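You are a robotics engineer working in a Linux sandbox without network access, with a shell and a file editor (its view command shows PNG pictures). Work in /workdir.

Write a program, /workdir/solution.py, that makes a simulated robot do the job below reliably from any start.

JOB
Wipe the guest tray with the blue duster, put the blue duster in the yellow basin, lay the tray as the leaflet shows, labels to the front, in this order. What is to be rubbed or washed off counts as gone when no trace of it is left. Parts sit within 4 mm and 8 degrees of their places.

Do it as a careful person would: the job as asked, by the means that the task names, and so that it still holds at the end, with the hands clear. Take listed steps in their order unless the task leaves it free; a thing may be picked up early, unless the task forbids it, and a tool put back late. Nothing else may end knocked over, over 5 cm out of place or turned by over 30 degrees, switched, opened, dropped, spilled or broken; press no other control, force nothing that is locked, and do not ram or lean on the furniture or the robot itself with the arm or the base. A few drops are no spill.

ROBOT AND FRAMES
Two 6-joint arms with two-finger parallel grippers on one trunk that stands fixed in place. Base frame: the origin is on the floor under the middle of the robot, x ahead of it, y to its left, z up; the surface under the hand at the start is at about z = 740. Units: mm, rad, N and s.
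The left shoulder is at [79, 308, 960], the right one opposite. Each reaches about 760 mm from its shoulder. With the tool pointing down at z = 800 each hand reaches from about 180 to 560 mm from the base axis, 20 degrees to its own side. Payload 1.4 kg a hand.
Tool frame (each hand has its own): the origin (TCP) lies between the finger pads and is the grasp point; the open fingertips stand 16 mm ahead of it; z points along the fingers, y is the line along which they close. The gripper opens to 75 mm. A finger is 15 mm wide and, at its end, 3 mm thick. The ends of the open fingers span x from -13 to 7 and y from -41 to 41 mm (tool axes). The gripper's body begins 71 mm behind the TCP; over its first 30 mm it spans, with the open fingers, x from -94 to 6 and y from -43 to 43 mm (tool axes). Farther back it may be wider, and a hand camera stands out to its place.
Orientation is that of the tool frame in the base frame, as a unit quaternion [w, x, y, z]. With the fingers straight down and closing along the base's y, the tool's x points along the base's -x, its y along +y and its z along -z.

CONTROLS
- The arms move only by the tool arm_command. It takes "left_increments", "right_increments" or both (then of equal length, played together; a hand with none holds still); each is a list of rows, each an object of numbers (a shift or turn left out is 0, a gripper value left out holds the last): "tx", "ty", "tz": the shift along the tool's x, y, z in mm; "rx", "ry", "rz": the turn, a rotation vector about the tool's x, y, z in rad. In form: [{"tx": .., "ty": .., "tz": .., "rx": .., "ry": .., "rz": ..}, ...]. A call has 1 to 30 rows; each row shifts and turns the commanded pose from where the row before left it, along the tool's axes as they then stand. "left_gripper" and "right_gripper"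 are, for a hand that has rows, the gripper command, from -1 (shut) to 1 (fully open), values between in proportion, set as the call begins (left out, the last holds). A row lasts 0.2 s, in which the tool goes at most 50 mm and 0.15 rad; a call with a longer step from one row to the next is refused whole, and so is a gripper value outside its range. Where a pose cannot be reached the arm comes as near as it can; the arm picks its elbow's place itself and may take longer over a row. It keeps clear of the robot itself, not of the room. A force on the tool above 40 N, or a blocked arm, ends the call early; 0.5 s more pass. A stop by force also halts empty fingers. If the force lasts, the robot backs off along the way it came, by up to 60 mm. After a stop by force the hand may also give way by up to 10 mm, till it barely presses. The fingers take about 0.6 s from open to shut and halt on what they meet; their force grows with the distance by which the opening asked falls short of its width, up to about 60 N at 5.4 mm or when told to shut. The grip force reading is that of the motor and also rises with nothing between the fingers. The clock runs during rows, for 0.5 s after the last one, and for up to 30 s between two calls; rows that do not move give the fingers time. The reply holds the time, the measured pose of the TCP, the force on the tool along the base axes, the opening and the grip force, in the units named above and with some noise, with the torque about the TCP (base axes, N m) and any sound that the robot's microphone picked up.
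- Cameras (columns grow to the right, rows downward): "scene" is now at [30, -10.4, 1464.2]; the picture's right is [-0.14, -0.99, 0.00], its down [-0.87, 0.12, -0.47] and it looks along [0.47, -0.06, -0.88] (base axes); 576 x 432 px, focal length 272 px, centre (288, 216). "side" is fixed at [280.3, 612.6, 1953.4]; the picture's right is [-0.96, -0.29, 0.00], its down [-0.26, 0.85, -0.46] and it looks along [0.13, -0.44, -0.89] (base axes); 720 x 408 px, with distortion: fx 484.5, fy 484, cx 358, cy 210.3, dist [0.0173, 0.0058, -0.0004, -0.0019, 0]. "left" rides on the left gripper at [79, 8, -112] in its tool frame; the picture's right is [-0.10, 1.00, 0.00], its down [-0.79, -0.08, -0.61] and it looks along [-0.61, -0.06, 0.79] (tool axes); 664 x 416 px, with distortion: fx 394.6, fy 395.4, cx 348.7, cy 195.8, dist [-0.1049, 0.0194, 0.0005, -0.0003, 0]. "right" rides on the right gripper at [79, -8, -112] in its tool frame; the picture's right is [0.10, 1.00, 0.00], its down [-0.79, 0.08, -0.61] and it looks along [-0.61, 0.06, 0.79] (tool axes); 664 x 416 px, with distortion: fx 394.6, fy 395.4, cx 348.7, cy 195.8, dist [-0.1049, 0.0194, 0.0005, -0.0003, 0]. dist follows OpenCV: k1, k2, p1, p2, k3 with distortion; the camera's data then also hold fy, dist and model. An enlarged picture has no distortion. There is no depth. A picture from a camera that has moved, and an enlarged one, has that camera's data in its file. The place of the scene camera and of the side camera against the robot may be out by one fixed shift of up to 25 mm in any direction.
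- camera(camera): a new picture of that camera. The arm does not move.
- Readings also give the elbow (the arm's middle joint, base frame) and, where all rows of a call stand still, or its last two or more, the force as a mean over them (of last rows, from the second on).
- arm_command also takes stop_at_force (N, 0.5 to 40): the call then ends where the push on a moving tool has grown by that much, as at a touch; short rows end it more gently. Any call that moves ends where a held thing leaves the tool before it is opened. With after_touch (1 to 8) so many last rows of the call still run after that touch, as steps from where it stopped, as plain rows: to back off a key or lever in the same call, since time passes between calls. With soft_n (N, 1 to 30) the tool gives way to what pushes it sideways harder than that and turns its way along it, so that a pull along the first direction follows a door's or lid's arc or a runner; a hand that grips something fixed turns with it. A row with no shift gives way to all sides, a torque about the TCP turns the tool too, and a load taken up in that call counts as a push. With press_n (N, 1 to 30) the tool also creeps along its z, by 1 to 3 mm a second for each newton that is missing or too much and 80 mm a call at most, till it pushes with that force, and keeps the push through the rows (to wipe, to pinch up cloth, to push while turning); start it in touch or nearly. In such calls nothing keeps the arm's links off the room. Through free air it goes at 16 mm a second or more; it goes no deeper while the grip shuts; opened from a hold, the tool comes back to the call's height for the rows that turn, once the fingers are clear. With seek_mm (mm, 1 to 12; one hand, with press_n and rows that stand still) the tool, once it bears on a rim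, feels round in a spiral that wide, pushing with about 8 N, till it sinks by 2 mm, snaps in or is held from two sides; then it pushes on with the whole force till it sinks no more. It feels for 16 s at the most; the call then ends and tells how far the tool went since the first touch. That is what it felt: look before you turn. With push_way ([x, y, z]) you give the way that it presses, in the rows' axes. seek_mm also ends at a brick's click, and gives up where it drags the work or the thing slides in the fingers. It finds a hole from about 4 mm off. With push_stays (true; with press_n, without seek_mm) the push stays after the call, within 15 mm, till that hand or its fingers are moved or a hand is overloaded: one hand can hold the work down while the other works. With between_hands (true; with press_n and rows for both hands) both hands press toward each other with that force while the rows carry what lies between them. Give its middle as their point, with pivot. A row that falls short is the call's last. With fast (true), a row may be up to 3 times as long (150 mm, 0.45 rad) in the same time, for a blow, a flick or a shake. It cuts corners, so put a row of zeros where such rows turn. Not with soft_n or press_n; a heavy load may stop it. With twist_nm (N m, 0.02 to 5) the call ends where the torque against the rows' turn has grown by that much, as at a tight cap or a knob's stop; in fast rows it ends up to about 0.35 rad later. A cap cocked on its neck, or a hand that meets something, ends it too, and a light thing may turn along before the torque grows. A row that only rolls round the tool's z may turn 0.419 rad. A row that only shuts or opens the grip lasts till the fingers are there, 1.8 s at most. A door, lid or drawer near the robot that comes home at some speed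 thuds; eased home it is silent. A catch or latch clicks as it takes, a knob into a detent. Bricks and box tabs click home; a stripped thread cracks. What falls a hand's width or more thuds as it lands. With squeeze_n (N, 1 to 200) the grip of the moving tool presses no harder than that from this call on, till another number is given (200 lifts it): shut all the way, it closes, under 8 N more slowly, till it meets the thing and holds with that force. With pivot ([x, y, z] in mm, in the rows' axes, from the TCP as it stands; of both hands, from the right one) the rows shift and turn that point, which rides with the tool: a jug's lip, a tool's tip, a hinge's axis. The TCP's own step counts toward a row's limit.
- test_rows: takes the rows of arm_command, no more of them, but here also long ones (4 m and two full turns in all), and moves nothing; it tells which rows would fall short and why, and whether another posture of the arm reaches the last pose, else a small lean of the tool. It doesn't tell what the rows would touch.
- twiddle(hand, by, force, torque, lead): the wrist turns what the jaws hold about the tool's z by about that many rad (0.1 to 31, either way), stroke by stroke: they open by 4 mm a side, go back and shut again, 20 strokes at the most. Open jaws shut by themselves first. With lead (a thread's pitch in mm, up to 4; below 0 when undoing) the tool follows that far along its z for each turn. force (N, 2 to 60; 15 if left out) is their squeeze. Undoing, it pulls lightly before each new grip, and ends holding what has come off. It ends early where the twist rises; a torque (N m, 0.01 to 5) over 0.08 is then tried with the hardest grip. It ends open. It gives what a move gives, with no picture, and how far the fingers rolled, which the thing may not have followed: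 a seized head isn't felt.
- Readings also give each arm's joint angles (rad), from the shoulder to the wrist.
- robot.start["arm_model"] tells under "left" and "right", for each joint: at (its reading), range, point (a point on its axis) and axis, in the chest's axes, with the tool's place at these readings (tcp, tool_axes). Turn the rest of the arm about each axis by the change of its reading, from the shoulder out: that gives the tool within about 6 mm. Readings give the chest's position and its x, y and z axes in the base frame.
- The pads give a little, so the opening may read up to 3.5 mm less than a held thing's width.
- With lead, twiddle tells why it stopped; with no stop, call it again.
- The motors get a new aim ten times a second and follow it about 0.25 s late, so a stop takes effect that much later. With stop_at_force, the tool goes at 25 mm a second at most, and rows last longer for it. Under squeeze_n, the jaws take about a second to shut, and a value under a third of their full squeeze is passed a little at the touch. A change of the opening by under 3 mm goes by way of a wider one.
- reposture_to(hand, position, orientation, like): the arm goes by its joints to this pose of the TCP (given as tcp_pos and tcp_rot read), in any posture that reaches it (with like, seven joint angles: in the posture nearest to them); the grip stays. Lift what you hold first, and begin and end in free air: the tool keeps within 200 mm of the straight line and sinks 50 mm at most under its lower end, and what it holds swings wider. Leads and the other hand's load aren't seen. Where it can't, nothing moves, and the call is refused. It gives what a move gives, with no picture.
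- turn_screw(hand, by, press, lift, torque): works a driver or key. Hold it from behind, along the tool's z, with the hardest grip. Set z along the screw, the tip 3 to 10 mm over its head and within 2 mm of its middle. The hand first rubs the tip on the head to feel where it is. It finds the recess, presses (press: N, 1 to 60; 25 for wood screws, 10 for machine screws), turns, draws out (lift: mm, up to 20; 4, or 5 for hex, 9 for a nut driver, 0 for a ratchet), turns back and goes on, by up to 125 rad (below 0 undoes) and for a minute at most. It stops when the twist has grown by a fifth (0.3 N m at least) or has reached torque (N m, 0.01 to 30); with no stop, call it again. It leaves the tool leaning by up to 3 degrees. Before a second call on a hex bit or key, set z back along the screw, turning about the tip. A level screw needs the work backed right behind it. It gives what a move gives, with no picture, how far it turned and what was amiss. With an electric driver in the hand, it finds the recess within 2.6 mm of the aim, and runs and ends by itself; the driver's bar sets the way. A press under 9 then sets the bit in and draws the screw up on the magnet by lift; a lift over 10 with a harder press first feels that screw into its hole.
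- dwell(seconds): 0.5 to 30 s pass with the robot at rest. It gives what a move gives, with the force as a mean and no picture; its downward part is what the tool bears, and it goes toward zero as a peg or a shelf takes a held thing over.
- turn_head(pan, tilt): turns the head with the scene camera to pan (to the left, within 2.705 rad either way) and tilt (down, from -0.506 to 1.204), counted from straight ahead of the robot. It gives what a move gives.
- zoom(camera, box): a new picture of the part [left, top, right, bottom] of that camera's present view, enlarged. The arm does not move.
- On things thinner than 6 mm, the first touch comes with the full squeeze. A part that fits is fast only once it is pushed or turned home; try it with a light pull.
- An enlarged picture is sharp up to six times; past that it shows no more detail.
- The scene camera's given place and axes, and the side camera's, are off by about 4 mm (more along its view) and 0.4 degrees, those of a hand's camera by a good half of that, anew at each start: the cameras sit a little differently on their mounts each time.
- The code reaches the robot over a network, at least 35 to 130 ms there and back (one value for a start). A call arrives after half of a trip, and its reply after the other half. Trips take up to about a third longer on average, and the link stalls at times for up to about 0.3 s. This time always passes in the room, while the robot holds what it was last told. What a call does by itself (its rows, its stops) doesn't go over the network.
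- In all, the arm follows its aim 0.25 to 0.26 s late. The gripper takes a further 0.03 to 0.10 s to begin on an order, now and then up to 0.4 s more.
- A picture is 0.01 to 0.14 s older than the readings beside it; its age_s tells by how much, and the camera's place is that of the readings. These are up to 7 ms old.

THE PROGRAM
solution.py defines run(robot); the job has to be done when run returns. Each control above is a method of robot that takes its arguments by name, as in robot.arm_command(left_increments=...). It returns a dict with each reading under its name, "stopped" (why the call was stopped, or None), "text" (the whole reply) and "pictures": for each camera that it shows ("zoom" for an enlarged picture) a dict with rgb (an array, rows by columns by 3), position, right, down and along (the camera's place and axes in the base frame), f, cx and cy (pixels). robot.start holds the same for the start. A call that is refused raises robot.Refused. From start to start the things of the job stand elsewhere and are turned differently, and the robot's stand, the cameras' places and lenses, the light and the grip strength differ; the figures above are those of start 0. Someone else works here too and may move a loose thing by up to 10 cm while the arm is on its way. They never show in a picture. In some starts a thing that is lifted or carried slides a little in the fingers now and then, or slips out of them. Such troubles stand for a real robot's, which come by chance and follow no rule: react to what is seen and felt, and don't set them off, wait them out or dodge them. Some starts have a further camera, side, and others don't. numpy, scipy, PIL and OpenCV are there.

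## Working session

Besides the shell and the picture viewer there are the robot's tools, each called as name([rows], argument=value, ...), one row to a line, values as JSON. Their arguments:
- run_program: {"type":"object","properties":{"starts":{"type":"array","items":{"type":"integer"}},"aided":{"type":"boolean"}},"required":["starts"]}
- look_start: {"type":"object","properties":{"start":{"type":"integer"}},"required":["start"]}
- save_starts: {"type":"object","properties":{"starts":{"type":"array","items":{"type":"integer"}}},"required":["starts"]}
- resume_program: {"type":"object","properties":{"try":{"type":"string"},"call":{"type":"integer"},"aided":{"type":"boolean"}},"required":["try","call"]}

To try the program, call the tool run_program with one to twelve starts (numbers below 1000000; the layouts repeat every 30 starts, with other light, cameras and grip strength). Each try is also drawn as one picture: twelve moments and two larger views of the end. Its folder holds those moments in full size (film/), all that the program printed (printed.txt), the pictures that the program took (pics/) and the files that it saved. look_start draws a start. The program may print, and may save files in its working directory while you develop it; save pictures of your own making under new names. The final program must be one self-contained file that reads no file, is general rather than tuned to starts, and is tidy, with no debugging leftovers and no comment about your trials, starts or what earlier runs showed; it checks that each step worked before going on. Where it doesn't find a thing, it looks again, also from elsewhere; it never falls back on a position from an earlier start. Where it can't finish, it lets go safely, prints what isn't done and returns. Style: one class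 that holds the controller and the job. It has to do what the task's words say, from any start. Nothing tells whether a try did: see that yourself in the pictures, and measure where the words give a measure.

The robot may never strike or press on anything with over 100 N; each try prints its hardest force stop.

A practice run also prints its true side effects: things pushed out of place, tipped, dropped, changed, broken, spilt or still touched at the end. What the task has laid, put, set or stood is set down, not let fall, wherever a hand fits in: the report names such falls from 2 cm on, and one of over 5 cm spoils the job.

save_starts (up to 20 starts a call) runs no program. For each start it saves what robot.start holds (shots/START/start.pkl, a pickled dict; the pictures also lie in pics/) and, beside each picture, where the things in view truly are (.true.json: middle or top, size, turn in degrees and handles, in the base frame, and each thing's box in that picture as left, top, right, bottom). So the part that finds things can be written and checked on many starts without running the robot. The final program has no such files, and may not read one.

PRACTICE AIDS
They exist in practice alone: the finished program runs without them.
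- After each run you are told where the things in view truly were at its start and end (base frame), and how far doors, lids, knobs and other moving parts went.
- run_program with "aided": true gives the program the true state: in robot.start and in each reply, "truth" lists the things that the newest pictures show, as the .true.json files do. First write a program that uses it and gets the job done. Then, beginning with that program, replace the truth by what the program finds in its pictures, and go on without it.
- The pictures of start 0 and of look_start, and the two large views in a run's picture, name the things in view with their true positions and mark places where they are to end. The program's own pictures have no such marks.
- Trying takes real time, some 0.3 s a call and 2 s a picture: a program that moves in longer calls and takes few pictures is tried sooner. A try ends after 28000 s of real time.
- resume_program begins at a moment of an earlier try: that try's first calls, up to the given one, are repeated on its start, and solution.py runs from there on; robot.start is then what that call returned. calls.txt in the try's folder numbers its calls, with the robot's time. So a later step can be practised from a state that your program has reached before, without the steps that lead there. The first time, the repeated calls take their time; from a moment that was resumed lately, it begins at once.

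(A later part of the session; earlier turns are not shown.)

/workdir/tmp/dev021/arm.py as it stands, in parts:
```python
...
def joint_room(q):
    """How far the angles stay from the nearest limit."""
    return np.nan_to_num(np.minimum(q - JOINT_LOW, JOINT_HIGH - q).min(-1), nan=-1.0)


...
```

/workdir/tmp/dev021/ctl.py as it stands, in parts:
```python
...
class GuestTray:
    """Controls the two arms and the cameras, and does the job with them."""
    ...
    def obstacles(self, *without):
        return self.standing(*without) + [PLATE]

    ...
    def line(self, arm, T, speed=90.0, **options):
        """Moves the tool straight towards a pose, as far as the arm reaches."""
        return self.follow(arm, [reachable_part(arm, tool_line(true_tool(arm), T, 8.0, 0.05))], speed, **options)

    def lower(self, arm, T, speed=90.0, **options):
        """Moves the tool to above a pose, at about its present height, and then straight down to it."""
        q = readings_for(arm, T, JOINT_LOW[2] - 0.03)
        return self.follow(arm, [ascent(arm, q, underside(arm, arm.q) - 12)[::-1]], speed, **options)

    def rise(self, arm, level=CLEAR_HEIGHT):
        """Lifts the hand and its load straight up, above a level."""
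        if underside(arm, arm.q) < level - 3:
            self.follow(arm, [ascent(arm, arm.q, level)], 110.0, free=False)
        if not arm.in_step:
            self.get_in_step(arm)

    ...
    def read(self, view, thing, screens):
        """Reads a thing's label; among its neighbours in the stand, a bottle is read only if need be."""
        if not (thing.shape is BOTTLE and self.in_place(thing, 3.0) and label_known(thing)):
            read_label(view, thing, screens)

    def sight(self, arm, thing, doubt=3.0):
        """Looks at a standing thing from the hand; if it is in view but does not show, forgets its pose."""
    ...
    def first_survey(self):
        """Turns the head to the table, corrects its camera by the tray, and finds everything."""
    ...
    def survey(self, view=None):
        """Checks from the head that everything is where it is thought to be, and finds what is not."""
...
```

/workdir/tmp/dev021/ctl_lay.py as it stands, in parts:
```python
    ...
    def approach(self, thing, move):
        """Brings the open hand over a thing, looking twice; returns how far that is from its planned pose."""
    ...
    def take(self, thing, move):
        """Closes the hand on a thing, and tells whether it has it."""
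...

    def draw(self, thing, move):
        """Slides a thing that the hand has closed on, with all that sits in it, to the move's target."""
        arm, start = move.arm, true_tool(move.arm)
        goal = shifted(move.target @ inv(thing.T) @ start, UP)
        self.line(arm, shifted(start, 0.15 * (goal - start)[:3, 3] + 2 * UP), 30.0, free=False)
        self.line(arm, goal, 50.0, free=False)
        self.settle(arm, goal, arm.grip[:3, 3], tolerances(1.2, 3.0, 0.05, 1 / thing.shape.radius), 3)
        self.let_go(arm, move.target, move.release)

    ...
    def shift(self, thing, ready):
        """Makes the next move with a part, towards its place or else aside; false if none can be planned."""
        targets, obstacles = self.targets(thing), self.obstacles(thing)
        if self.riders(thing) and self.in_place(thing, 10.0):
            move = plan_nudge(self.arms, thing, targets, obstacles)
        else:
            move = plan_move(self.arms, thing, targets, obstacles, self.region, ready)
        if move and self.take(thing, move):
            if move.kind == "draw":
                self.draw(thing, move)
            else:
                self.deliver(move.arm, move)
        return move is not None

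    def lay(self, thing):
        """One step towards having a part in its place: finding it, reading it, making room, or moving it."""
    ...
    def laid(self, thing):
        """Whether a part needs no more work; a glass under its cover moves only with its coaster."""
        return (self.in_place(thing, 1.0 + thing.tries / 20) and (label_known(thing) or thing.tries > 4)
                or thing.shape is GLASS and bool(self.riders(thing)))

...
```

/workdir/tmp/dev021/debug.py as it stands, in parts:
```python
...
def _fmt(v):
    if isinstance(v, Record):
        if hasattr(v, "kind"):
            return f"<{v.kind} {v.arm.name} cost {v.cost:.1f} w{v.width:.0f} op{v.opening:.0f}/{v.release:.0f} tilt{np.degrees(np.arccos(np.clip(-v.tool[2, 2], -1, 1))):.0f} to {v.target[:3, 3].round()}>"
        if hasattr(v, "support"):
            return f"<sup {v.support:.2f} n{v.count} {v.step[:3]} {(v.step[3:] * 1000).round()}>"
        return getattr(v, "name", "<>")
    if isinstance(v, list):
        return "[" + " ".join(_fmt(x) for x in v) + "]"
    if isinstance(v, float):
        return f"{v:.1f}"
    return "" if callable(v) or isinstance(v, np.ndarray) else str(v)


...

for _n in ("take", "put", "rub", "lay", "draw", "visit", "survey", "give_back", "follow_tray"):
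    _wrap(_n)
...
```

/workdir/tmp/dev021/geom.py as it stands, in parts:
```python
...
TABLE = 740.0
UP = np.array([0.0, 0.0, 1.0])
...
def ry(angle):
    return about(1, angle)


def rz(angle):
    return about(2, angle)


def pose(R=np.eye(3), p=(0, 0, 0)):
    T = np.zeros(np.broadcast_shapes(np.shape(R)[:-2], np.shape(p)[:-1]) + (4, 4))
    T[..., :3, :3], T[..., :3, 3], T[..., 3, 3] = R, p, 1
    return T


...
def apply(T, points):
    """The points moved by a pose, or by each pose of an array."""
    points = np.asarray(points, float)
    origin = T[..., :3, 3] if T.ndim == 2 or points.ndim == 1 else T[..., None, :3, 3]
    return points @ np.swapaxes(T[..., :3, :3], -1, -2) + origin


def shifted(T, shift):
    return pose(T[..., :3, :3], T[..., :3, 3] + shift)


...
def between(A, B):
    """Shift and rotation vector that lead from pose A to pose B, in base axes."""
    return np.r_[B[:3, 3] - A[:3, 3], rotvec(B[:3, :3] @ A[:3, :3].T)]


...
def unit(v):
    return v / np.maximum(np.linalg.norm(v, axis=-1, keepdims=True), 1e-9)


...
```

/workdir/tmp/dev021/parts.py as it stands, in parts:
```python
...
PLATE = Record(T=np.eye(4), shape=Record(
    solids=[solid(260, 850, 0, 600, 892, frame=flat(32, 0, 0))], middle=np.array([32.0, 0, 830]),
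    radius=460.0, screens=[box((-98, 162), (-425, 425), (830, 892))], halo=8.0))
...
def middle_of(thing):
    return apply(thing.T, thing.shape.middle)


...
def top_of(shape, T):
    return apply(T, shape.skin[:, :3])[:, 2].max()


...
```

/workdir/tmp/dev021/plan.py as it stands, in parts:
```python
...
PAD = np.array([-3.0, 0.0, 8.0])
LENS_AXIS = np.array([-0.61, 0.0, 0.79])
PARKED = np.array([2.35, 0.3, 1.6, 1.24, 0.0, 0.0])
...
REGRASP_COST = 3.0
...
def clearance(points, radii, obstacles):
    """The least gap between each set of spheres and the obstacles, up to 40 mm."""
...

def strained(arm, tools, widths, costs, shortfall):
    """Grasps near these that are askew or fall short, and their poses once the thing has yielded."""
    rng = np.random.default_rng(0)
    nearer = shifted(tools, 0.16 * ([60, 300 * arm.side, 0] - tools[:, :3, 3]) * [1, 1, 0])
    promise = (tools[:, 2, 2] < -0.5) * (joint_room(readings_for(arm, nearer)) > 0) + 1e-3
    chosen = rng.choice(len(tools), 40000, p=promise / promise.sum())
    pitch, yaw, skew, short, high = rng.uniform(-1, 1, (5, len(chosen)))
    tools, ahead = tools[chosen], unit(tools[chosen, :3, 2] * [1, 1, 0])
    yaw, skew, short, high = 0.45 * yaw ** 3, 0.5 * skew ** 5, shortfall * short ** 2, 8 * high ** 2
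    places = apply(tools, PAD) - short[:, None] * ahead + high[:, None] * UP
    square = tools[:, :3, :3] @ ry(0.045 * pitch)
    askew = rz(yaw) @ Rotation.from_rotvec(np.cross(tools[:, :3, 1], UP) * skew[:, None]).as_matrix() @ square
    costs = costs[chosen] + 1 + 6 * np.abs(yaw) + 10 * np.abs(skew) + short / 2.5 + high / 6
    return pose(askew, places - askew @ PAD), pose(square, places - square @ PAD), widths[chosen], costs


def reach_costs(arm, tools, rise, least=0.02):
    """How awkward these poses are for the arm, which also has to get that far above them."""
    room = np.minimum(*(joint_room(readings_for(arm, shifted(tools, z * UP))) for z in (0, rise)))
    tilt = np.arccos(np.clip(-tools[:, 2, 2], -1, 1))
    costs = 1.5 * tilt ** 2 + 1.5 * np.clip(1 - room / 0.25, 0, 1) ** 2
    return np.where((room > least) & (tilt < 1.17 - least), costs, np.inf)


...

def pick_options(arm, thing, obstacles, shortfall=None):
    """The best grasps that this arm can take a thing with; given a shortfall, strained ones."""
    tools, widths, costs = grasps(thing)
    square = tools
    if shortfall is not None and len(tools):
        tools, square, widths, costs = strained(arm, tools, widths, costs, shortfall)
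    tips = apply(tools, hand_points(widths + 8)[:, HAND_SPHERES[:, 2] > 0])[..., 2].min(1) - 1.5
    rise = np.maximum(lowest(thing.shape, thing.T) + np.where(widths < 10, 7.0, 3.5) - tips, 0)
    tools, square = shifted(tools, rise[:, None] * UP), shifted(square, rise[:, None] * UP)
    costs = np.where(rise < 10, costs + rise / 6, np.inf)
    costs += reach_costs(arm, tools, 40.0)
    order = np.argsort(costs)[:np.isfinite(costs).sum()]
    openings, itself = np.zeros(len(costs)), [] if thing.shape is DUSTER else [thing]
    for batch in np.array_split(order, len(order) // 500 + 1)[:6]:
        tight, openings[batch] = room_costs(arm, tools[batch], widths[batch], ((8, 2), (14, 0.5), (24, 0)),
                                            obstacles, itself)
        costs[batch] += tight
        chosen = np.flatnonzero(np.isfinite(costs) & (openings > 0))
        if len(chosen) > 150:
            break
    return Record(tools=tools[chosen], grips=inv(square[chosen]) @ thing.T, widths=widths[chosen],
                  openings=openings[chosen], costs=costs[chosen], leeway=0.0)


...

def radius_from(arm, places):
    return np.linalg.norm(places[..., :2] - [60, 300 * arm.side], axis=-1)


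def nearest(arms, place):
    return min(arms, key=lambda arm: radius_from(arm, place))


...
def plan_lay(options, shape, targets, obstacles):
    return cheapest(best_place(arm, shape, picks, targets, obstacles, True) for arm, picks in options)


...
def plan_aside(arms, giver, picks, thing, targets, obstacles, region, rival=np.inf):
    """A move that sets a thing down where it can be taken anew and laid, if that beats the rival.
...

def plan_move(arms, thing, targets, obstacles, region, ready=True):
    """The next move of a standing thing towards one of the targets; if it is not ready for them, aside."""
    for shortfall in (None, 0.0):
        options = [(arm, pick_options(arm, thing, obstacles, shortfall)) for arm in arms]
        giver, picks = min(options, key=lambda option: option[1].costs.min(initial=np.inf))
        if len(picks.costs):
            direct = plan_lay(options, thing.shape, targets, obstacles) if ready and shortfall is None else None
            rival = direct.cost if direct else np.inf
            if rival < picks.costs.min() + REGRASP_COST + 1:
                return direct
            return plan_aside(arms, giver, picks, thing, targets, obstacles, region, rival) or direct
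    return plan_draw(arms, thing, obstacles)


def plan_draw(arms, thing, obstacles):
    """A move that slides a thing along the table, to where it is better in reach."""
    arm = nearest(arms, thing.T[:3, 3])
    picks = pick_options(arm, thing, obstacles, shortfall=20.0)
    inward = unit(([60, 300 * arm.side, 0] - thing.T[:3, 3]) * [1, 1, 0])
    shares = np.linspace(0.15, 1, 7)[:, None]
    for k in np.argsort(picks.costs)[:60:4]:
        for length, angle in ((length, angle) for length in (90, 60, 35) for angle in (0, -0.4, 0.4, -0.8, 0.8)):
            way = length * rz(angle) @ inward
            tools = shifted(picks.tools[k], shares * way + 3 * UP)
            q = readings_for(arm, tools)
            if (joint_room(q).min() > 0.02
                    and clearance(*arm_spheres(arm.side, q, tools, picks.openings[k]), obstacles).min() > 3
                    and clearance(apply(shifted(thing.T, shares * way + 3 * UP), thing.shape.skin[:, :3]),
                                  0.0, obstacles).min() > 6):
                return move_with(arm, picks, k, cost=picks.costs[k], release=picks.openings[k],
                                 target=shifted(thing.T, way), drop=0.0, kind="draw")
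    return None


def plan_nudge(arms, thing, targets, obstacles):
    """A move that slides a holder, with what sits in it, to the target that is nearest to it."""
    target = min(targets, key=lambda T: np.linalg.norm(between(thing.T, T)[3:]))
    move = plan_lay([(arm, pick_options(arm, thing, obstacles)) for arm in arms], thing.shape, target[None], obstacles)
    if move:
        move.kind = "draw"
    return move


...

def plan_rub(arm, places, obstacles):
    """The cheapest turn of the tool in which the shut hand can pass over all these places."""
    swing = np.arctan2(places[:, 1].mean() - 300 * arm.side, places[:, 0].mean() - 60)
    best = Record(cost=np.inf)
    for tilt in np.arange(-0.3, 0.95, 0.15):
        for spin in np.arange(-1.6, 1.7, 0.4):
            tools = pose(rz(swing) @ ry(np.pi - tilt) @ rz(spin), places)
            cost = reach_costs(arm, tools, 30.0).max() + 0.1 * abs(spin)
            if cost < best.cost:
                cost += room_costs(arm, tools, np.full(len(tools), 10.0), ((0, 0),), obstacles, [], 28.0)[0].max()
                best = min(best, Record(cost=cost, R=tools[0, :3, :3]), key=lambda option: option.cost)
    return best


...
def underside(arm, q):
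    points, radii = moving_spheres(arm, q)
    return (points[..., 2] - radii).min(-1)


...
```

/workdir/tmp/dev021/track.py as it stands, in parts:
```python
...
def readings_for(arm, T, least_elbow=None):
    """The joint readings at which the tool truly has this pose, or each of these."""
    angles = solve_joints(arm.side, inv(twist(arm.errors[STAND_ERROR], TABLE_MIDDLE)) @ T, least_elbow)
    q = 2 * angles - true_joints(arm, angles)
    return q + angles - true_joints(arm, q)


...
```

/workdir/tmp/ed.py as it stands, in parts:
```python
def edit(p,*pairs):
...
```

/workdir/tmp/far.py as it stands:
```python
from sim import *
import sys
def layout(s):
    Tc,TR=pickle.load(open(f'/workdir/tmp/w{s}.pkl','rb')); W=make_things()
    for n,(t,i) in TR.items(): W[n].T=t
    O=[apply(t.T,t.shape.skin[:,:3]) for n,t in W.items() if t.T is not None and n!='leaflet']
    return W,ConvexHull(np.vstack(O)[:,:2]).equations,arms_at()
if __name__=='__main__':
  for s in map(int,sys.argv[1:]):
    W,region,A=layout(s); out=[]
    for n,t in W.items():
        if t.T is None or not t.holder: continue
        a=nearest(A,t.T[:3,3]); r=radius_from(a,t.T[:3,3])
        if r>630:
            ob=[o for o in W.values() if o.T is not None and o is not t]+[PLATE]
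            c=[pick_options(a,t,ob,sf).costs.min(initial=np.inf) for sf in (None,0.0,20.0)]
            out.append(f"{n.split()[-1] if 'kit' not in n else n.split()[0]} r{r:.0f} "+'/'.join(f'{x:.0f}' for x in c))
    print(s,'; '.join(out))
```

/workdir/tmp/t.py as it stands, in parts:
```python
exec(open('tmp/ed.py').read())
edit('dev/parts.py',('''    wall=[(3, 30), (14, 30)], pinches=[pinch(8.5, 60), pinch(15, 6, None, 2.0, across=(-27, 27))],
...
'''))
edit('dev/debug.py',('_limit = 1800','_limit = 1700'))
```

View /workdir/tmp/a.png

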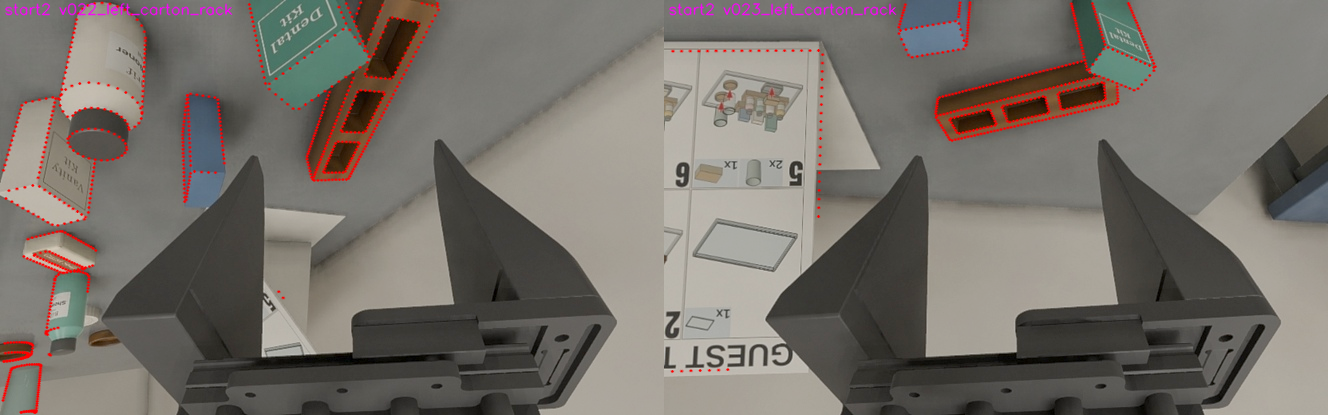

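```bash
cd /workdir; cat tmp/ed.py; cat tmp/nowipe.py; cat build.sh; cat > tmp/e30.py <<'E'
exec(open('tmp/ed.py').read())
edit('dev/plan.py',
(('def strained(','def reach_costs('),'''def strained(arm, tools, widths, costs):
    """Grasps near these that are askew, and their poses once the thing has yielded to the fingers."""
    rng = np.random.default_rng(0)
    nearer = shifted(tools, 0.16 * towards(arm, tools[:, :3, 3]))
    promise = (tools[:, 2, 2] < -0.5) * (joint_room(readings_for(arm, nearer)) > 0) + 1e-3
    chosen = rng.choice(len(tools), 40000, p=promise / promise.sum())
    pitch, yaw, skew, high = rng.uniform(-1, 1, (4, len(chosen)))
    tools, yaw, skew, high = tools[chosen], 0.45 * yaw ** 3, 0.5 * skew ** 5, 8 * high ** 2
    places = apply(tools, PAD) + high[:, None] * UP
    square = tools[:, :3, :3] @ ry(0.045 * pitch)
    askew = rz(yaw) @ Rotation.from_rotvec(np.cross(tools[:, :3, 1], UP) * skew[:, None]).as_matrix() @ square
    costs = costs[chosen] + 1 + 6 * np.abs(yaw) + 10 * np.abs(skew) + high / 6
    return pose(askew, places - askew @ PAD), pose(square, places - square @ PAD), widths[chosen], costs


'''),
('''def pick_options(arm, thing, obstacles, shortfall=None):
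    """The best grasps that this arm can take a thing with; given a shortfall, strained ones."""''','''def pick_options(arm, thing, obstacles, askew=False):
    """The best grasps, square or askew, that this arm can take a thing with."""'''),
('''    if shortfall is not None and len(tools):
        tools, square, widths, costs = strained(arm, tools, widths, costs, shortfall)''','''    if askew and len(tools):
        tools, square, widths, costs = strained(arm, tools, widths, costs)'''),
('''def radius_from(arm, places):
    return np.linalg.norm(places[..., :2] - [60, 300 * arm.side], axis=-1)
''','''def towards(arm, places):
    """The level way from these places to an arm's shoulder."""
    return ([60, 300 * arm.side, 0] - places) * [1, 1, 0]


def radius_from(arm, places):
    return np.linalg.norm(towards(arm, places), axis=-1)
'''),
(('def plan_move(','def plan_nudge('),'''def plan_move(arms, thing, targets, obstacles, region, ready=True):
    """The next move of a standing thing towards one of the targets; if it is not ready for them, aside."""
    for askew in (False, True):
        options = [(arm, pick_options(arm, thing, obstacles, askew)) for arm in arms]
        giver, picks = min(options, key=lambda option: option[1].costs.min(initial=np.inf))
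        easiest = picks.costs.min(initial=np.inf)
        if easiest > 5 and not askew and (move := plan_rake(nearest(arms, thing.T[:3, 3]), thing, obstacles)):
            return move
        direct = plan_lay(options, thing.shape, targets, obstacles) if ready and not askew else None
        rival = direct.cost if direct else np.inf
        if rival < easiest + REGRASP_COST + 1:
            return direct
        if len(picks.costs):
            return plan_aside(arms, giver, picks, thing, targets, obstacles, region, rival) or direct
    return None


def plan_rake(arm, thing, obstacles):
    """A move that drags a low, far thing along the table under the shut fingertips, to where it is in reach."""
    top = np.r_[middle_of(thing)[:2], top_of(thing.shape, thing.T) - 3]
    if top[2] > TABLE + 40 or radius_from(arm, top) < 530:
        return None
    shares = np.linspace(0, 1, 7)[:, None]
    for length, angle in ((length, angle) for length in (110, 70, 35) for angle in (0, -0.4, 0.4, -0.8, 0.8)):
        way = length * rz(angle) @ unit(towards(arm, top))
        swept = apply(shifted(thing.T, shares[1:] * way + 3 * UP), thing.shape.skin[:, :3])
        for short in (0, 10) if clearance(swept, 0.0, obstacles).min() > 8 else ():
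            rub = plan_rub(arm, top + short * unit(way) + shares * way, obstacles, FINGERTIP)
            if np.isfinite(rub.cost):
                return Record(arm=arm, tool=rub.start, opening=0.0, way=way, cost=rub.cost, kind="rake")
    return None


'''),
('''def plan_rub(arm, places, obstacles):
    """The cheapest turn of the tool in which the shut hand can pass over all these places."""''','''def plan_rub(arm, places, obstacles, ahead=0.0):
    """The cheapest turn of the shut hand in which its point that far ahead can pass all these places."""'''),
('''    for tilt in np.arange(-0.3, 0.95, 0.15):
        for spin in np.arange(-1.6, 1.7, 0.4):
            tools = pose(rz(swing) @ ry(np.pi - tilt) @ rz(spin), places)
''','''    for tilt in np.arange(-0.3, 1.1, 0.15):
        for spin in np.arange(-1.6, 1.7, 0.4):
            R = rz(swing) @ ry(np.pi - tilt) @ rz(spin)
            tools = pose(R, places - ahead * R[:, 2])
'''),
('''Record(cost=cost, R=tools[0, :3, :3])''','''Record(cost=cost, start=tools[0])'''),
('''LENS_AXIS =''','''FINGERTIP = 16.0
LENS_AXIS ='''),
('move.kind = "draw"','move.kind = "nudge"'),
)
edit('dev/ctl_lay.py',
('''    def draw(self, thing, move):
        """Slides a thing that the hand has closed on''','''    def rake(self, thing, move):
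        """Sets the shut fingertips on a thing, drags it nearer, and looks where it has got to."""
        arm, correction = move.arm, self.approach(thing, move)
        if correction is not None and self.lower(arm, shifted(correction @ move.tool, 16 * UP), 70.0):
            for way in (0, move.way):
                self.line(arm, shifted(correction @ move.tool, way), 45.0, free=False)
            self.rise(arm, underside(arm, arm.q) + 35)
            thing.T, self.disturbed = shifted(thing.T, move.way), True
            self.sight(arm, thing, 6.0)

    def nudge(self, thing, move):
        """Slides a thing that the hand has closed on'''),
('''        if move and self.take(thing, move):
            if move.kind == "draw":
                self.draw(thing, move)''','''        if move and move.kind == "rake":
            self.rake(thing, move)
        elif move and self.take(thing, move):
            if move.kind == "nudge":
                self.nudge(thing, move)'''),
)
edit('dev/debug.py',('"draw", "visit"','"nudge", "rake", "visit"'),
('''        if hasattr(v, "kind"):
''','''        if getattr(v, "kind", "") == "rake":
            return f"<rake {v.arm.name} cost {v.cost:.1f} way {v.way.round()} q {readings_for(v.arm, v.tool).round(2)}>"
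        if hasattr(v, "kind"):
'''))
E
python3 tmp/e30.py; grep -n "\.R\b" dev/*.py
```

```text
def edit(p,*pairs):
    s=open(p).read()
    for a,b in pairs:
        if isinstance(a,tuple):
            i=s.index(a[0]); j=s.index(a[1],i) if a[1] else len(s); s=s[:i]+b+s[j:]
        else:
            assert a in s,(p,a); s=s.replace(a,b)
    open(p,'w').write(s)


GuestTray.wipe = lambda self: True
#!/bin/bash
# usage: build.sh [extra files...]  -> solution.py
cd /workdir/dev; F=""
for f in geom shapes parts vision detect labels cloth arm track plan ctl ctl_wipe ctl_lay ctl_job; do [ -f $f.py ] && F="$F $f.py"; done
cat $F > ../solution.py; cd ..; for f in "$@"; do cat $f >> solution.py; done; python3 -m py_compile solution.py && wc -l solution.py; rm -rf __pycache__
dev/ctl_wipe.py:67:                if self.fetch_duster(arm) and self.rub(arm, patch, plan.R):
```

```bash
cd /workdir; sed -i 's/plan\.R)/plan.start[:3, :3])/' dev/ctl_wipe.py; cat > tmp/raketest.py <<'E'


def _rake_work(self):
    self.first_survey()
    for part in self.parts:
        if part.T is None:
            continue
        arm = nearest(self.arms, part.T[:3, 3])
        if radius_from(arm, part.T[:3, 3]) > (540 if part.shape.radius > 90 else 660):
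            move = plan_rake(arm, part, self.obstacles(part))
            if move:
                before = part.T
                self.rake(part, move)
                self.survey()
                print(part.name, "r", round(radius_from(arm, before[:3, 3])), _fmt(move), "->", None if part.T is None else (between(before, part.T)[:3].round(), np.degrees(between(before, part.T)[3:]).round()))
            elif part.shape.height < 35:
                print(part.name, "no rake")
    if self.parts[0].T[0, 3] > 650:
        while not self.laid(self.parts[0]) and self.parts[0].tries < 8:
            self.lay(self.parts[0])


_work = _rake_work
GuestTray.left_undone = lambda self: []
E
./build.sh dev/debug.py tmp/raketest.py; cat > tmp/rk.py <<'E'
from far import *
for s in map(int,sys.argv[1:]):
    W,region,A=layout(s); out=[]
    for n,t in W.items():
        if t.T is None or not t.holder or t.shape.height>35: continue
        a=nearest(A,t.T[:3,3]); r=radius_from(a,t.T[:3,3])
        ob=[o for o in W.values() if o.T is not None and o is not t]+[PLATE]
        c=min(pick_options(b,t,ob).costs.min(initial=np.inf) for b in A)
        if c>4.5 or r>540 and t.shape.radius>90:
            m=plan_rake(a,t,ob)
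            out.append(f"{n} r{r:.0f} c{c:.0f} "+(f"rake {m.cost:.1f} {np.linalg.norm(m.way):.0f} t{np.degrees(np.arccos(-m.tool[2,2])):.0f} s{readings_for(a,m.tool)[5]:.1f}" if m else 'none'))
    print(s,'; '.join(out))
E
tmp/both.sh rk.py $(seq 0 29)
```

```text
2885 solution.py
0 
1 
2 carton rack r609 cinf rake 1.7 70 t34 s-0.3; back cover r703 cinf rake 2.1 110 t52 s0.8
3 carton rack r546 cinf rake 1.2 70 t17 s0.0; soap dish r728 cinf rake 3.0 70 t52 s-1.6
4 
5 
6 
7 
8 
9 
10 front coaster r707 cinf rake 1.5 110 t52 s-1.2
11 soap dish r690 c5 rake 3.5 110 t43 s-1.6
12 
13 soap dish r672 c5 rake 5.0 35 t43 s0.4
14 front coaster r709 c5 rake 2.8 110 t52 s1.2
15 back cover r730 cinf none
16 carton rack r628 c1 rake 2.1 110 t34 s-0.3
17 front coaster r739 cinf rake 3.0 110 t60 s1.6
18 
19 
20 
21 front coaster r704 cinf rake 2.9 35 t43 s-1.6; soap r677 cinf rake 2.3 70 t52 s0.4
22 carton rack r597 c1 rake 0.4 110 t26 s1.1
23 carton rack r573 c0 rake 0.3 110 t26 s0.0
24 
25 carton rack r600 c1 rake 0.6 110 t26 s-1.1; back cover r723 cinf none
26 
27 
28 
29 
```

run_program(starts=[2,3,10,17,21,25], aided=true)

```text
start 2: the program ran to its end; ended at 93 s after 78 calls; force stops 0; side effects: none; picture: runs/022_start2/film.png
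truly, at the start (base frame, mm): blue duster middle [304.0, -242.0, 750.0]; guest tray middle [321.0, 75.0, 750.0], turned 91.0 degrees; basin top [303.0, -243.0, 744.0], turned -92.0 degrees; teak bottle stand middle [295.0, 436.0, 752.0], turned 105.0 degrees; shampoo miniature middle [458.0, 586.0, 787.0], turned 72.0 degrees; conditioner miniature middle [491.0, 406.0, 787.0], turned 124.0 degrees; shower gel miniature middle [544.0, 26.0, 787.0], turned -101.0 degrees; body lotion miniature middle [220.0, 574.0, 787.0], turned 105.0 degrees; teak carton rack middle [660.0, 449.0, 755.0], turned 114.0 degrees; dental kit carton middle [554.0, 498.0, 790.0], turned -106.0 degrees; vanity kit carton middle [483.0, 311.0, 777.0], turned 135.0 degrees; shower cap carton middle [564.0, 360.0, 777.0], turned 107.0 degrees; grey soap dish middle [431.0, 492.0, 749.0], turned 180.0 degrees; wrapped guest soap middle [518.0, 115.0, 751.0], turned -45.0 degrees; teak coaster middle [650.0, -244.0, 748.0], turned -103.0 degrees; tooth glass middle [425.0, -401.0, 783.0], turned -60.0 degrees
truly, at the end (base frame, mm): blue duster middle [304.0, -242.0, 750.0]; guest tray middle [321.0, 75.0, 750.0], turned 91.0 degrees; basin top [303.0, -243.0, 744.0], turned -92.0 degrees; teak bottle stand middle [295.0, 436.0, 752.0], turned 105.0 degrees; shampoo miniature middle [458.0, 586.0, 787.0], turned 72.0 degrees; conditioner miniature middle [491.0, 406.0, 787.0], turned 124.0 degrees; shower gel miniature middle [544.0, 26.0, 787.0], turned -101.0 degrees; body lotion miniature middle [220.0, 574.0, 787.0], turned 105.0 degrees; teak carton rack middle [628.0, 413.0, 755.0], turned 108.0 degrees; dental kit carton middle [554.0, 498.0, 790.0], turned -106.0 degrees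; vanity kit carton middle [483.0, 311.0, 777.0], turned 135.0 degrees; shower cap carton middle [564.0, 360.0, 777.0], turned 107.0 degrees; grey soap dish middle [431.0, 492.0, 749.0], turned 180.0 degrees; wrapped guest soap middle [518.0, 115.0, 751.0], turned -45.0 degrees; teak coaster middle [650.0, -244.0, 748.0], turned -103.0 degrees; tooth glass middle [425.0, -401.0, 783.0], turned -60.0 degrees
carton rack r 609 <rake left cost 1.7 way [-35. -60.   0.] q [ 0.3  1.2  0.9  0.5  0.  -0.3]> -> (array([-31., -35.,  -0.]), array([-0., -0., -6.]))
back cover r 703 <rake right cost 2.1 way [-101.  -44.    0.] q [-0.   1.4  0.6  0.2 -0.   0.8]> -> (array([0., 0., 0.]), array([0., 0., 0.]))
92 s; tries 00000000000000000
Done: tray wiped, duster in the basin, tray laid.

start 3: the program ran to its end; ended at 124 s after 103 calls; force stops 0; side effects: none; picture: runs/022_start3/film.png
truly, at the start (base frame, mm): blue duster middle [365.0, -349.0, 750.0]; guest tray middle [416.0, 19.0, 750.0], turned -87.0 degrees; basin top [365.0, -349.0, 744.0], turned -88.0 degrees; teak bottle stand middle [263.0, 324.0, 752.0], turned 81.0 degrees; shampoo miniature middle [587.0, 522.0, 787.0], turned -40.0 degrees; conditioner miniature middle [785.0, 308.0, 787.0], turned 16.0 degrees; shower gel miniature middle [485.0, 303.0, 787.0], turned -78.0 degrees; body lotion miniature middle [285.0, 512.0, 787.0], turned 29.0 degrees; teak carton rack middle [602.0, 308.0, 755.0], turned -88.0 degrees; dental kit carton middle [378.0, 352.0, 790.0], turned -67.0 degrees; vanity kit carton middle [383.0, 253.0, 777.0], turned -69.0 degrees; shower cap carton middle [403.0, 495.0, 777.0], turned -30.0 degrees; grey soap dish middle [783.0, 232.0, 749.0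], turned 10.0 degrees; wrapped guest soap middle [606.0, 64.0, 751.0], turned -163.0 degrees; teak coaster middle [511.0, -227.0, 748.0], turned -87.0 degrees; tooth glass middle [609.0, -143.0, 783.0], turned -131.0 degrees
truly, at the end (base frame, mm): blue duster middle [365.0, -349.0, 750.0]; guest tray middle [416.0, 19.0, 750.0], turned -87.0 degrees; basin top [365.0, -349.0, 744.0], turned -88.0 degrees; teak bottle stand middle [263.0, 324.0, 752.0], turned 81.0 degrees; shampoo miniature middle [587.0, 522.0, 787.0], turned -40.0 degrees; conditioner miniature middle [785.0, 308.0, 787.0], turned 16.0 degrees; shower gel miniature middle [485.0, 303.0, 787.0], turned -78.0 degrees; body lotion miniature middle [285.0, 512.0, 787.0], turned 29.0 degrees; teak carton rack middle [540.0, 307.0, 755.0], turned -102.0 degrees; dental kit carton middle [378.0, 352.0, 790.0], turned -67.0 degrees; vanity kit carton middle [383.0, 253.0, 777.0], turned -69.0 degrees; shower cap carton middle [403.0, 495.0, 777.0], turned -30.0 degrees; grey soap dish middle [769.0, 234.0, 749.0], turned 11.0 degrees; wrapped guest soap middle [606.0, 64.0, 751.0], turned -163.0 degrees; teak coaster middle [511.0, -227.0, 748.0], turned -87.0 degrees; tooth glass middle [609.0, -143.0, 783.0], turned -131.0 degrees
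carton rack r 546 <rake left cost 1.2 way [-70.  -1.   0.] q [0.  1.1 0.9 0.8 0.  0. ]> -> (array([-62.,   0.,   0.]), array([  0.,  -0., -14.]))
soap dish r 729 <rake left cost 4.7 way [-110.   10.    0.] q [-0.   1.4  0.7  0.1  0.1 -1.5]> -> (array([-15.,   1.,   0.]), array([ 0., -0.,  1.]))
front cover r 683 <rake right cost 1.3 way [-109.   11.    0.] q [-0.   1.2  1.   0.1  0.  -1.5]> -> (array([-10.,   1.,   0.]), array([-0., -0., -0.]))
124 s; tries 00000000000000000
Done: tray wiped, duster in the basin, tray laid.

start 10: the program ran to its end; ended at 56 s after 48 calls; force stops 0; side effects: none; picture: runs/022_start10/film.png
truly, at the start (base frame, mm): blue duster middle [333.0, -245.0, 750.0]; guest tray middle [410.0, 50.0, 750.0], turned -90.0 degrees; basin top [333.0, -245.0, 744.0], turned -88.0 degrees; teak bottle stand middle [303.0, 357.0, 752.0], turned -92.0 degrees; shampoo miniature middle [411.0, 582.0, 787.0], turned 135.0 degrees; conditioner miniature middle [373.0, 420.0, 787.0], turned 71.0 degrees; shower gel miniature middle [373.0, 482.0, 787.0], turned 151.0 degrees; body lotion miniature middle [242.0, 189.0, 787.0], turned -100.0 degrees; teak carton rack middle [475.0, 383.0, 755.0], turned -103.0 degrees; dental kit carton middle [582.0, 156.0, 790.0], turned 158.0 degrees; vanity kit carton middle [592.0, 534.0, 777.0], turned -50.0 degrees; shower cap carton middle [385.0, 305.0, 777.0], turned -63.0 degrees; grey soap dish middle [607.0, 394.0, 749.0], turned -5.0 degrees; wrapped guest soap middle [563.0, 287.0, 751.0], turned -117.0 degrees; teak coaster middle [516.0, -194.0, 748.0], turned -92.0 degrees; tooth glass middle [768.0, -332.0, 783.0], turned -14.0 degrees
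truly, at the end (base frame, mm): blue duster middle [333.0, -245.0, 750.0]; guest tray middle [410.0, 50.0, 750.0], turned -90.0 degrees; basin top [333.0, -245.0, 744.0], turned -88.0 degrees; teak bottle stand middle [303.0, 357.0, 752.0], turned -92.0 degrees; shampoo miniature middle [411.0, 582.0, 787.0], turned 135.0 degrees; conditioner miniature middle [373.0, 420.0, 787.0], turned 71.0 degrees; shower gel miniature middle [373.0, 482.0, 787.0], turned 151.0 degrees; body lotion miniature middle [242.0, 189.0, 787.0], turned -100.0 degrees; teak carton rack middle [475.0, 383.0, 755.0], turned -103.0 degrees; dental kit carton middle [582.0, 156.0, 790.0], turned 158.0 degrees; vanity kit carton middle [592.0, 534.0, 777.0], turned -50.0 degrees; shower cap carton middle [385.0, 305.0, 777.0], turned -63.0 degrees; grey soap dish middle [607.0, 394.0, 749.0], turned -5.0 degrees; wrapped guest soap middle [563.0, 287.0, 751.0], turned -117.0 degrees; teak coaster middle [516.0, -194.0, 748.0], turned -92.0 degrees; tooth glass middle [768.0, -332.0, 783.0], turned -14.0 degrees
front coaster r 708 <rake right cost 1.5 way [-106.   29.    0.] q [ 0.2  1.3  0.9 -0.   0.1 -1.1]> -> (array([-77.,  16.,  -0.]), array([-0.,  0., -0.]))
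55 s; tries 00000000000000000
Done: tray wiped, duster in the basin, tray laid.

start 17: the program ran to its end; ended at 104 s after 80 calls; force stops 0; side effects: none; picture: runs/022_start17/film.png
truly, at the start (base frame, mm): blue duster middle [356.0, -206.0, 750.0]; guest tray middle [388.0, 107.0, 750.0], turned -94.0 degrees; basin top [355.0, -207.0, 744.0], turned -77.0 degrees; teak bottle stand middle [291.0, 439.0, 752.0], turned -78.0 degrees; shampoo miniature middle [488.0, 614.0, 787.0], turned -119.0 degrees; conditioner miniature middle [421.0, 597.0, 787.0], turned -59.0 degrees; shower gel miniature middle [383.0, 382.0, 787.0], turned 85.0 degrees; body lotion miniature middle [296.0, 595.0, 787.0], turned -166.0 degrees; teak carton rack middle [482.0, 459.0, 755.0], turned -89.0 degrees; dental kit carton middle [589.0, 290.0, 790.0], turned 118.0 degrees; vanity kit carton middle [377.0, 517.0, 777.0], turned 142.0 degrees; shower cap carton middle [624.0, 537.0, 777.0], turned 169.0 degrees; grey soap dish middle [597.0, 444.0, 749.0], turned 130.0 degrees; wrapped guest soap middle [741.0, 482.0, 751.0], turned 100.0 degrees; teak coaster middle [596.0, -61.0, 748.0], turned -161.0 degrees; tooth glass middle [584.0, 46.0, 783.0], turned -139.0 degrees
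truly, at the end (base frame, mm): blue duster middle [356.0, -206.0, 750.0]; guest tray middle [388.0, 107.0, 750.0], turned -94.0 degrees; basin top [355.0, -207.0, 744.0], turned -77.0 degrees; teak bottle stand middle [291.0, 439.0, 752.0], turned -78.0 degrees; shampoo miniature middle [488.0, 614.0, 787.0], turned -119.0 degrees; conditioner miniature middle [421.0, 597.0, 787.0], turned -59.0 degrees; shower gel miniature middle [383.0, 382.0, 787.0], turned 85.0 degrees; body lotion miniature middle [296.0, 595.0, 787.0], turned -166.0 degrees; teak carton rack middle [482.0, 459.0, 755.0], turned -89.0 degrees; dental kit carton middle [589.0, 290.0, 790.0], turned 118.0 degrees; vanity kit carton middle [377.0, 517.0, 777.0], turned 142.0 degrees; shower cap carton middle [624.0, 537.0, 777.0], turned 169.0 degrees; grey soap dish middle [597.0, 444.0, 749.0], turned 130.0 degrees; wrapped guest soap middle [741.0, 482.0, 751.0], turned 100.0 degrees; teak coaster middle [596.0, -61.0, 748.0], turned -161.0 degrees; tooth glass middle [584.0, 46.0, 783.0], turned -139.0 degrees
front coaster r 739 <rake right cost 3.0 way [-110.    7.    0.] q [-0.1  1.4  0.8 -0.2 -0.   1.6]> -> (array([-48.,   3.,  -0.]), array([-0., -0.,  0.]))
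soap r 708 <rake left cost 3.2 way [-53. -96.   0.] q [0.2 1.4 0.7 0.2 0.  0.4]> -> (array([ 0., -0.,  0.]), array([ 0.,  0., -0.]))
103 s; tries 00000000000000000
Done: tray wiped, duster in the basin, tray laid.

start 21: the program ran to its end; ended at 96 s after 79 calls; force stops 0; side effects: none; picture: runs/022_start21/film.png
truly, at the start (base frame, mm): blue duster middle [355.0, -203.0, 750.0]; guest tray middle [406.0, 154.0, 750.0], turned -90.0 degrees; basin top [355.0, -203.0, 744.0], turned -102.0 degrees; teak bottle stand middle [313.0, 494.0, 752.0], turned -104.0 degrees; shampoo miniature middle [579.0, 96.0, 787.0], turned 21.0 degrees; conditioner miniature middle [400.0, 553.0, 787.0], turned 73.0 degrees; shower gel miniature middle [242.0, 346.0, 787.0], turned -7.0 degrees; body lotion miniature middle [618.0, 562.0, 787.0], turned 113.0 degrees; teak carton rack middle [469.0, 629.0, 755.0], turned -86.0 degrees; dental kit carton middle [602.0, 649.0, 790.0], turned -2.0 degrees; vanity kit carton middle [315.0, 674.0, 777.0], turned 108.0 degrees; shower cap carton middle [414.0, 421.0, 777.0], turned 85.0 degrees; grey soap dish middle [587.0, 445.0, 749.0], turned -110.0 degrees; wrapped guest soap middle [716.0, 490.0, 751.0], turned -60.0 degrees; teak coaster middle [604.0, -13.0, 748.0], turned -149.0 degrees; tooth glass middle [593.0, -123.0, 783.0], turned 20.0 degrees
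truly, at the end (base frame, mm): blue duster middle [355.0, -203.0, 750.0]; guest tray middle [406.0, 154.0, 750.0], turned -90.0 degrees; basin top [355.0, -203.0, 744.0], turned -102.0 degrees; teak bottle stand middle [313.0, 494.0, 752.0], turned -104.0 degrees; shampoo miniature middle [579.0, 96.0, 787.0], turned 21.0 degrees; conditioner miniature middle [400.0, 553.0, 787.0], turned 73.0 degrees; shower gel miniature middle [242.0, 346.0, 787.0], turned -7.0 degrees; body lotion miniature middle [618.0, 562.0, 787.0], turned 113.0 degrees; teak carton rack middle [469.0, 629.0, 755.0], turned -86.0 degrees; dental kit carton middle [602.0, 649.0, 790.0], turned -2.0 degrees; vanity kit carton middle [315.0, 674.0, 777.0], turned 108.0 degrees; shower cap carton middle [414.0, 421.0, 777.0], turned 85.0 degrees; grey soap dish middle [587.0, 445.0, 749.0], turned -110.0 degrees; wrapped guest soap middle [716.0, 490.0, 751.0], turned -60.0 degrees; teak coaster middle [604.0, -13.0, 748.0], turned -149.0 degrees; tooth glass middle [593.0, -123.0, 783.0], turned 20.0 degrees
front coaster r 703 <rake right cost 3.0 way [-31.  16.   0.] q [ 0.4  1.4  0.6  0.4  0.  -1.5]> -> (array([-20.,  13.,  -0.]), array([-0., -0., -0.]))
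soap r 676 <rake left cost 2.3 way [-70.   8.   0.] q [ 0.2  1.3  0.9  0.1 -0.1  0.4]> -> (array([ 0.,  0., -0.]), array([-0., -0., -0.]))
94 s; tries 00000000000000000
Done: tray wiped, duster in the basin, tray laid.

start 25: the program ran to its end; ended at 89 s after 73 calls; force stops 0; side effects: none; picture: runs/022_start25/film.png
truly, at the start (base frame, mm): blue duster middle [344.0, -298.0, 750.0]; guest tray middle [411.0, 45.0, 750.0], turned -90.0 degrees; basin top [344.0, -298.0, 744.0], turned -86.0 degrees; teak bottle stand middle [270.0, 367.0, 752.0], turned -90.0 degrees; shampoo miniature middle [384.0, 353.0, 787.0], turned 108.0 degrees; conditioner miniature middle [411.0, 541.0, 787.0], turned -159.0 degrees; shower gel miniature middle [631.0, 439.0, 787.0], turned 6.0 degrees; body lotion miniature middle [597.0, 115.0, 787.0], turned -116.0 degrees; teak carton rack middle [593.0, 567.0, 755.0], turned 5.0 degrees; dental kit carton middle [434.0, 268.0, 790.0], turned -166.0 degrees; vanity kit carton middle [457.0, 333.0, 777.0], turned 84.0 degrees; shower cap carton middle [445.0, 421.0, 777.0], turned 103.0 degrees; grey soap dish middle [755.0, 353.0, 749.0], turned -18.0 degrees; wrapped guest soap middle [567.0, 284.0, 751.0], turned 156.0 degrees; teak coaster middle [541.0, -196.0, 748.0], turned -149.0 degrees; tooth glass middle [603.0, -29.0, 783.0], turned -23.0 degrees
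truly, at the end (base frame, mm): blue duster middle [344.0, -298.0, 750.0]; guest tray middle [411.0, 45.0, 750.0], turned -90.0 degrees; basin top [344.0, -298.0, 744.0], turned -86.0 degrees; teak bottle stand middle [270.0, 367.0, 752.0], turned -90.0 degrees; shampoo miniature middle [384.0, 353.0, 787.0], turned 108.0 degrees; conditioner miniature middle [411.0, 541.0, 787.0], turned -159.0 degrees; shower gel miniature middle [631.0, 439.0, 787.0], turned 6.0 degrees; body lotion miniature middle [597.0, 115.0, 787.0], turned -116.0 degrees; teak carton rack middle [580.0, 539.0, 755.0], turned 10.0 degrees; dental kit carton middle [434.0, 268.0, 790.0], turned -166.0 degrees; vanity kit carton middle [457.0, 333.0, 777.0], turned 84.0 degrees; shower cap carton middle [445.0, 421.0, 777.0], turned 103.0 degrees; grey soap dish middle [722.0, 352.0, 749.0], turned -18.0 degrees; wrapped guest soap middle [567.0, 284.0, 751.0], turned 156.0 degrees; teak coaster middle [541.0, -196.0, 748.0], turned -149.0 degrees; tooth glass middle [603.0, -29.0, 783.0], turned -23.0 degrees
carton rack r 599 <rake left cost 0.6 way [-72. -83.   0.] q [ 0.6  1.2  0.9  0.7  0.1 -1.1]> -> (array([-12., -28.,  -0.]), array([ 0., -0.,  5.]))
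soap dish r 701 <rake left cost 2.7 way [-110.   -8.    0.] q [ 0.1  1.4  0.7  0.2 -0.   0.3]> -> (array([-34.,  -1.,   0.]), array([-0.,  0.,  1.]))
front cover no rake
88 s; tries 00000000000000000
Done: tray wiped, duster in the basin, tray laid.
```

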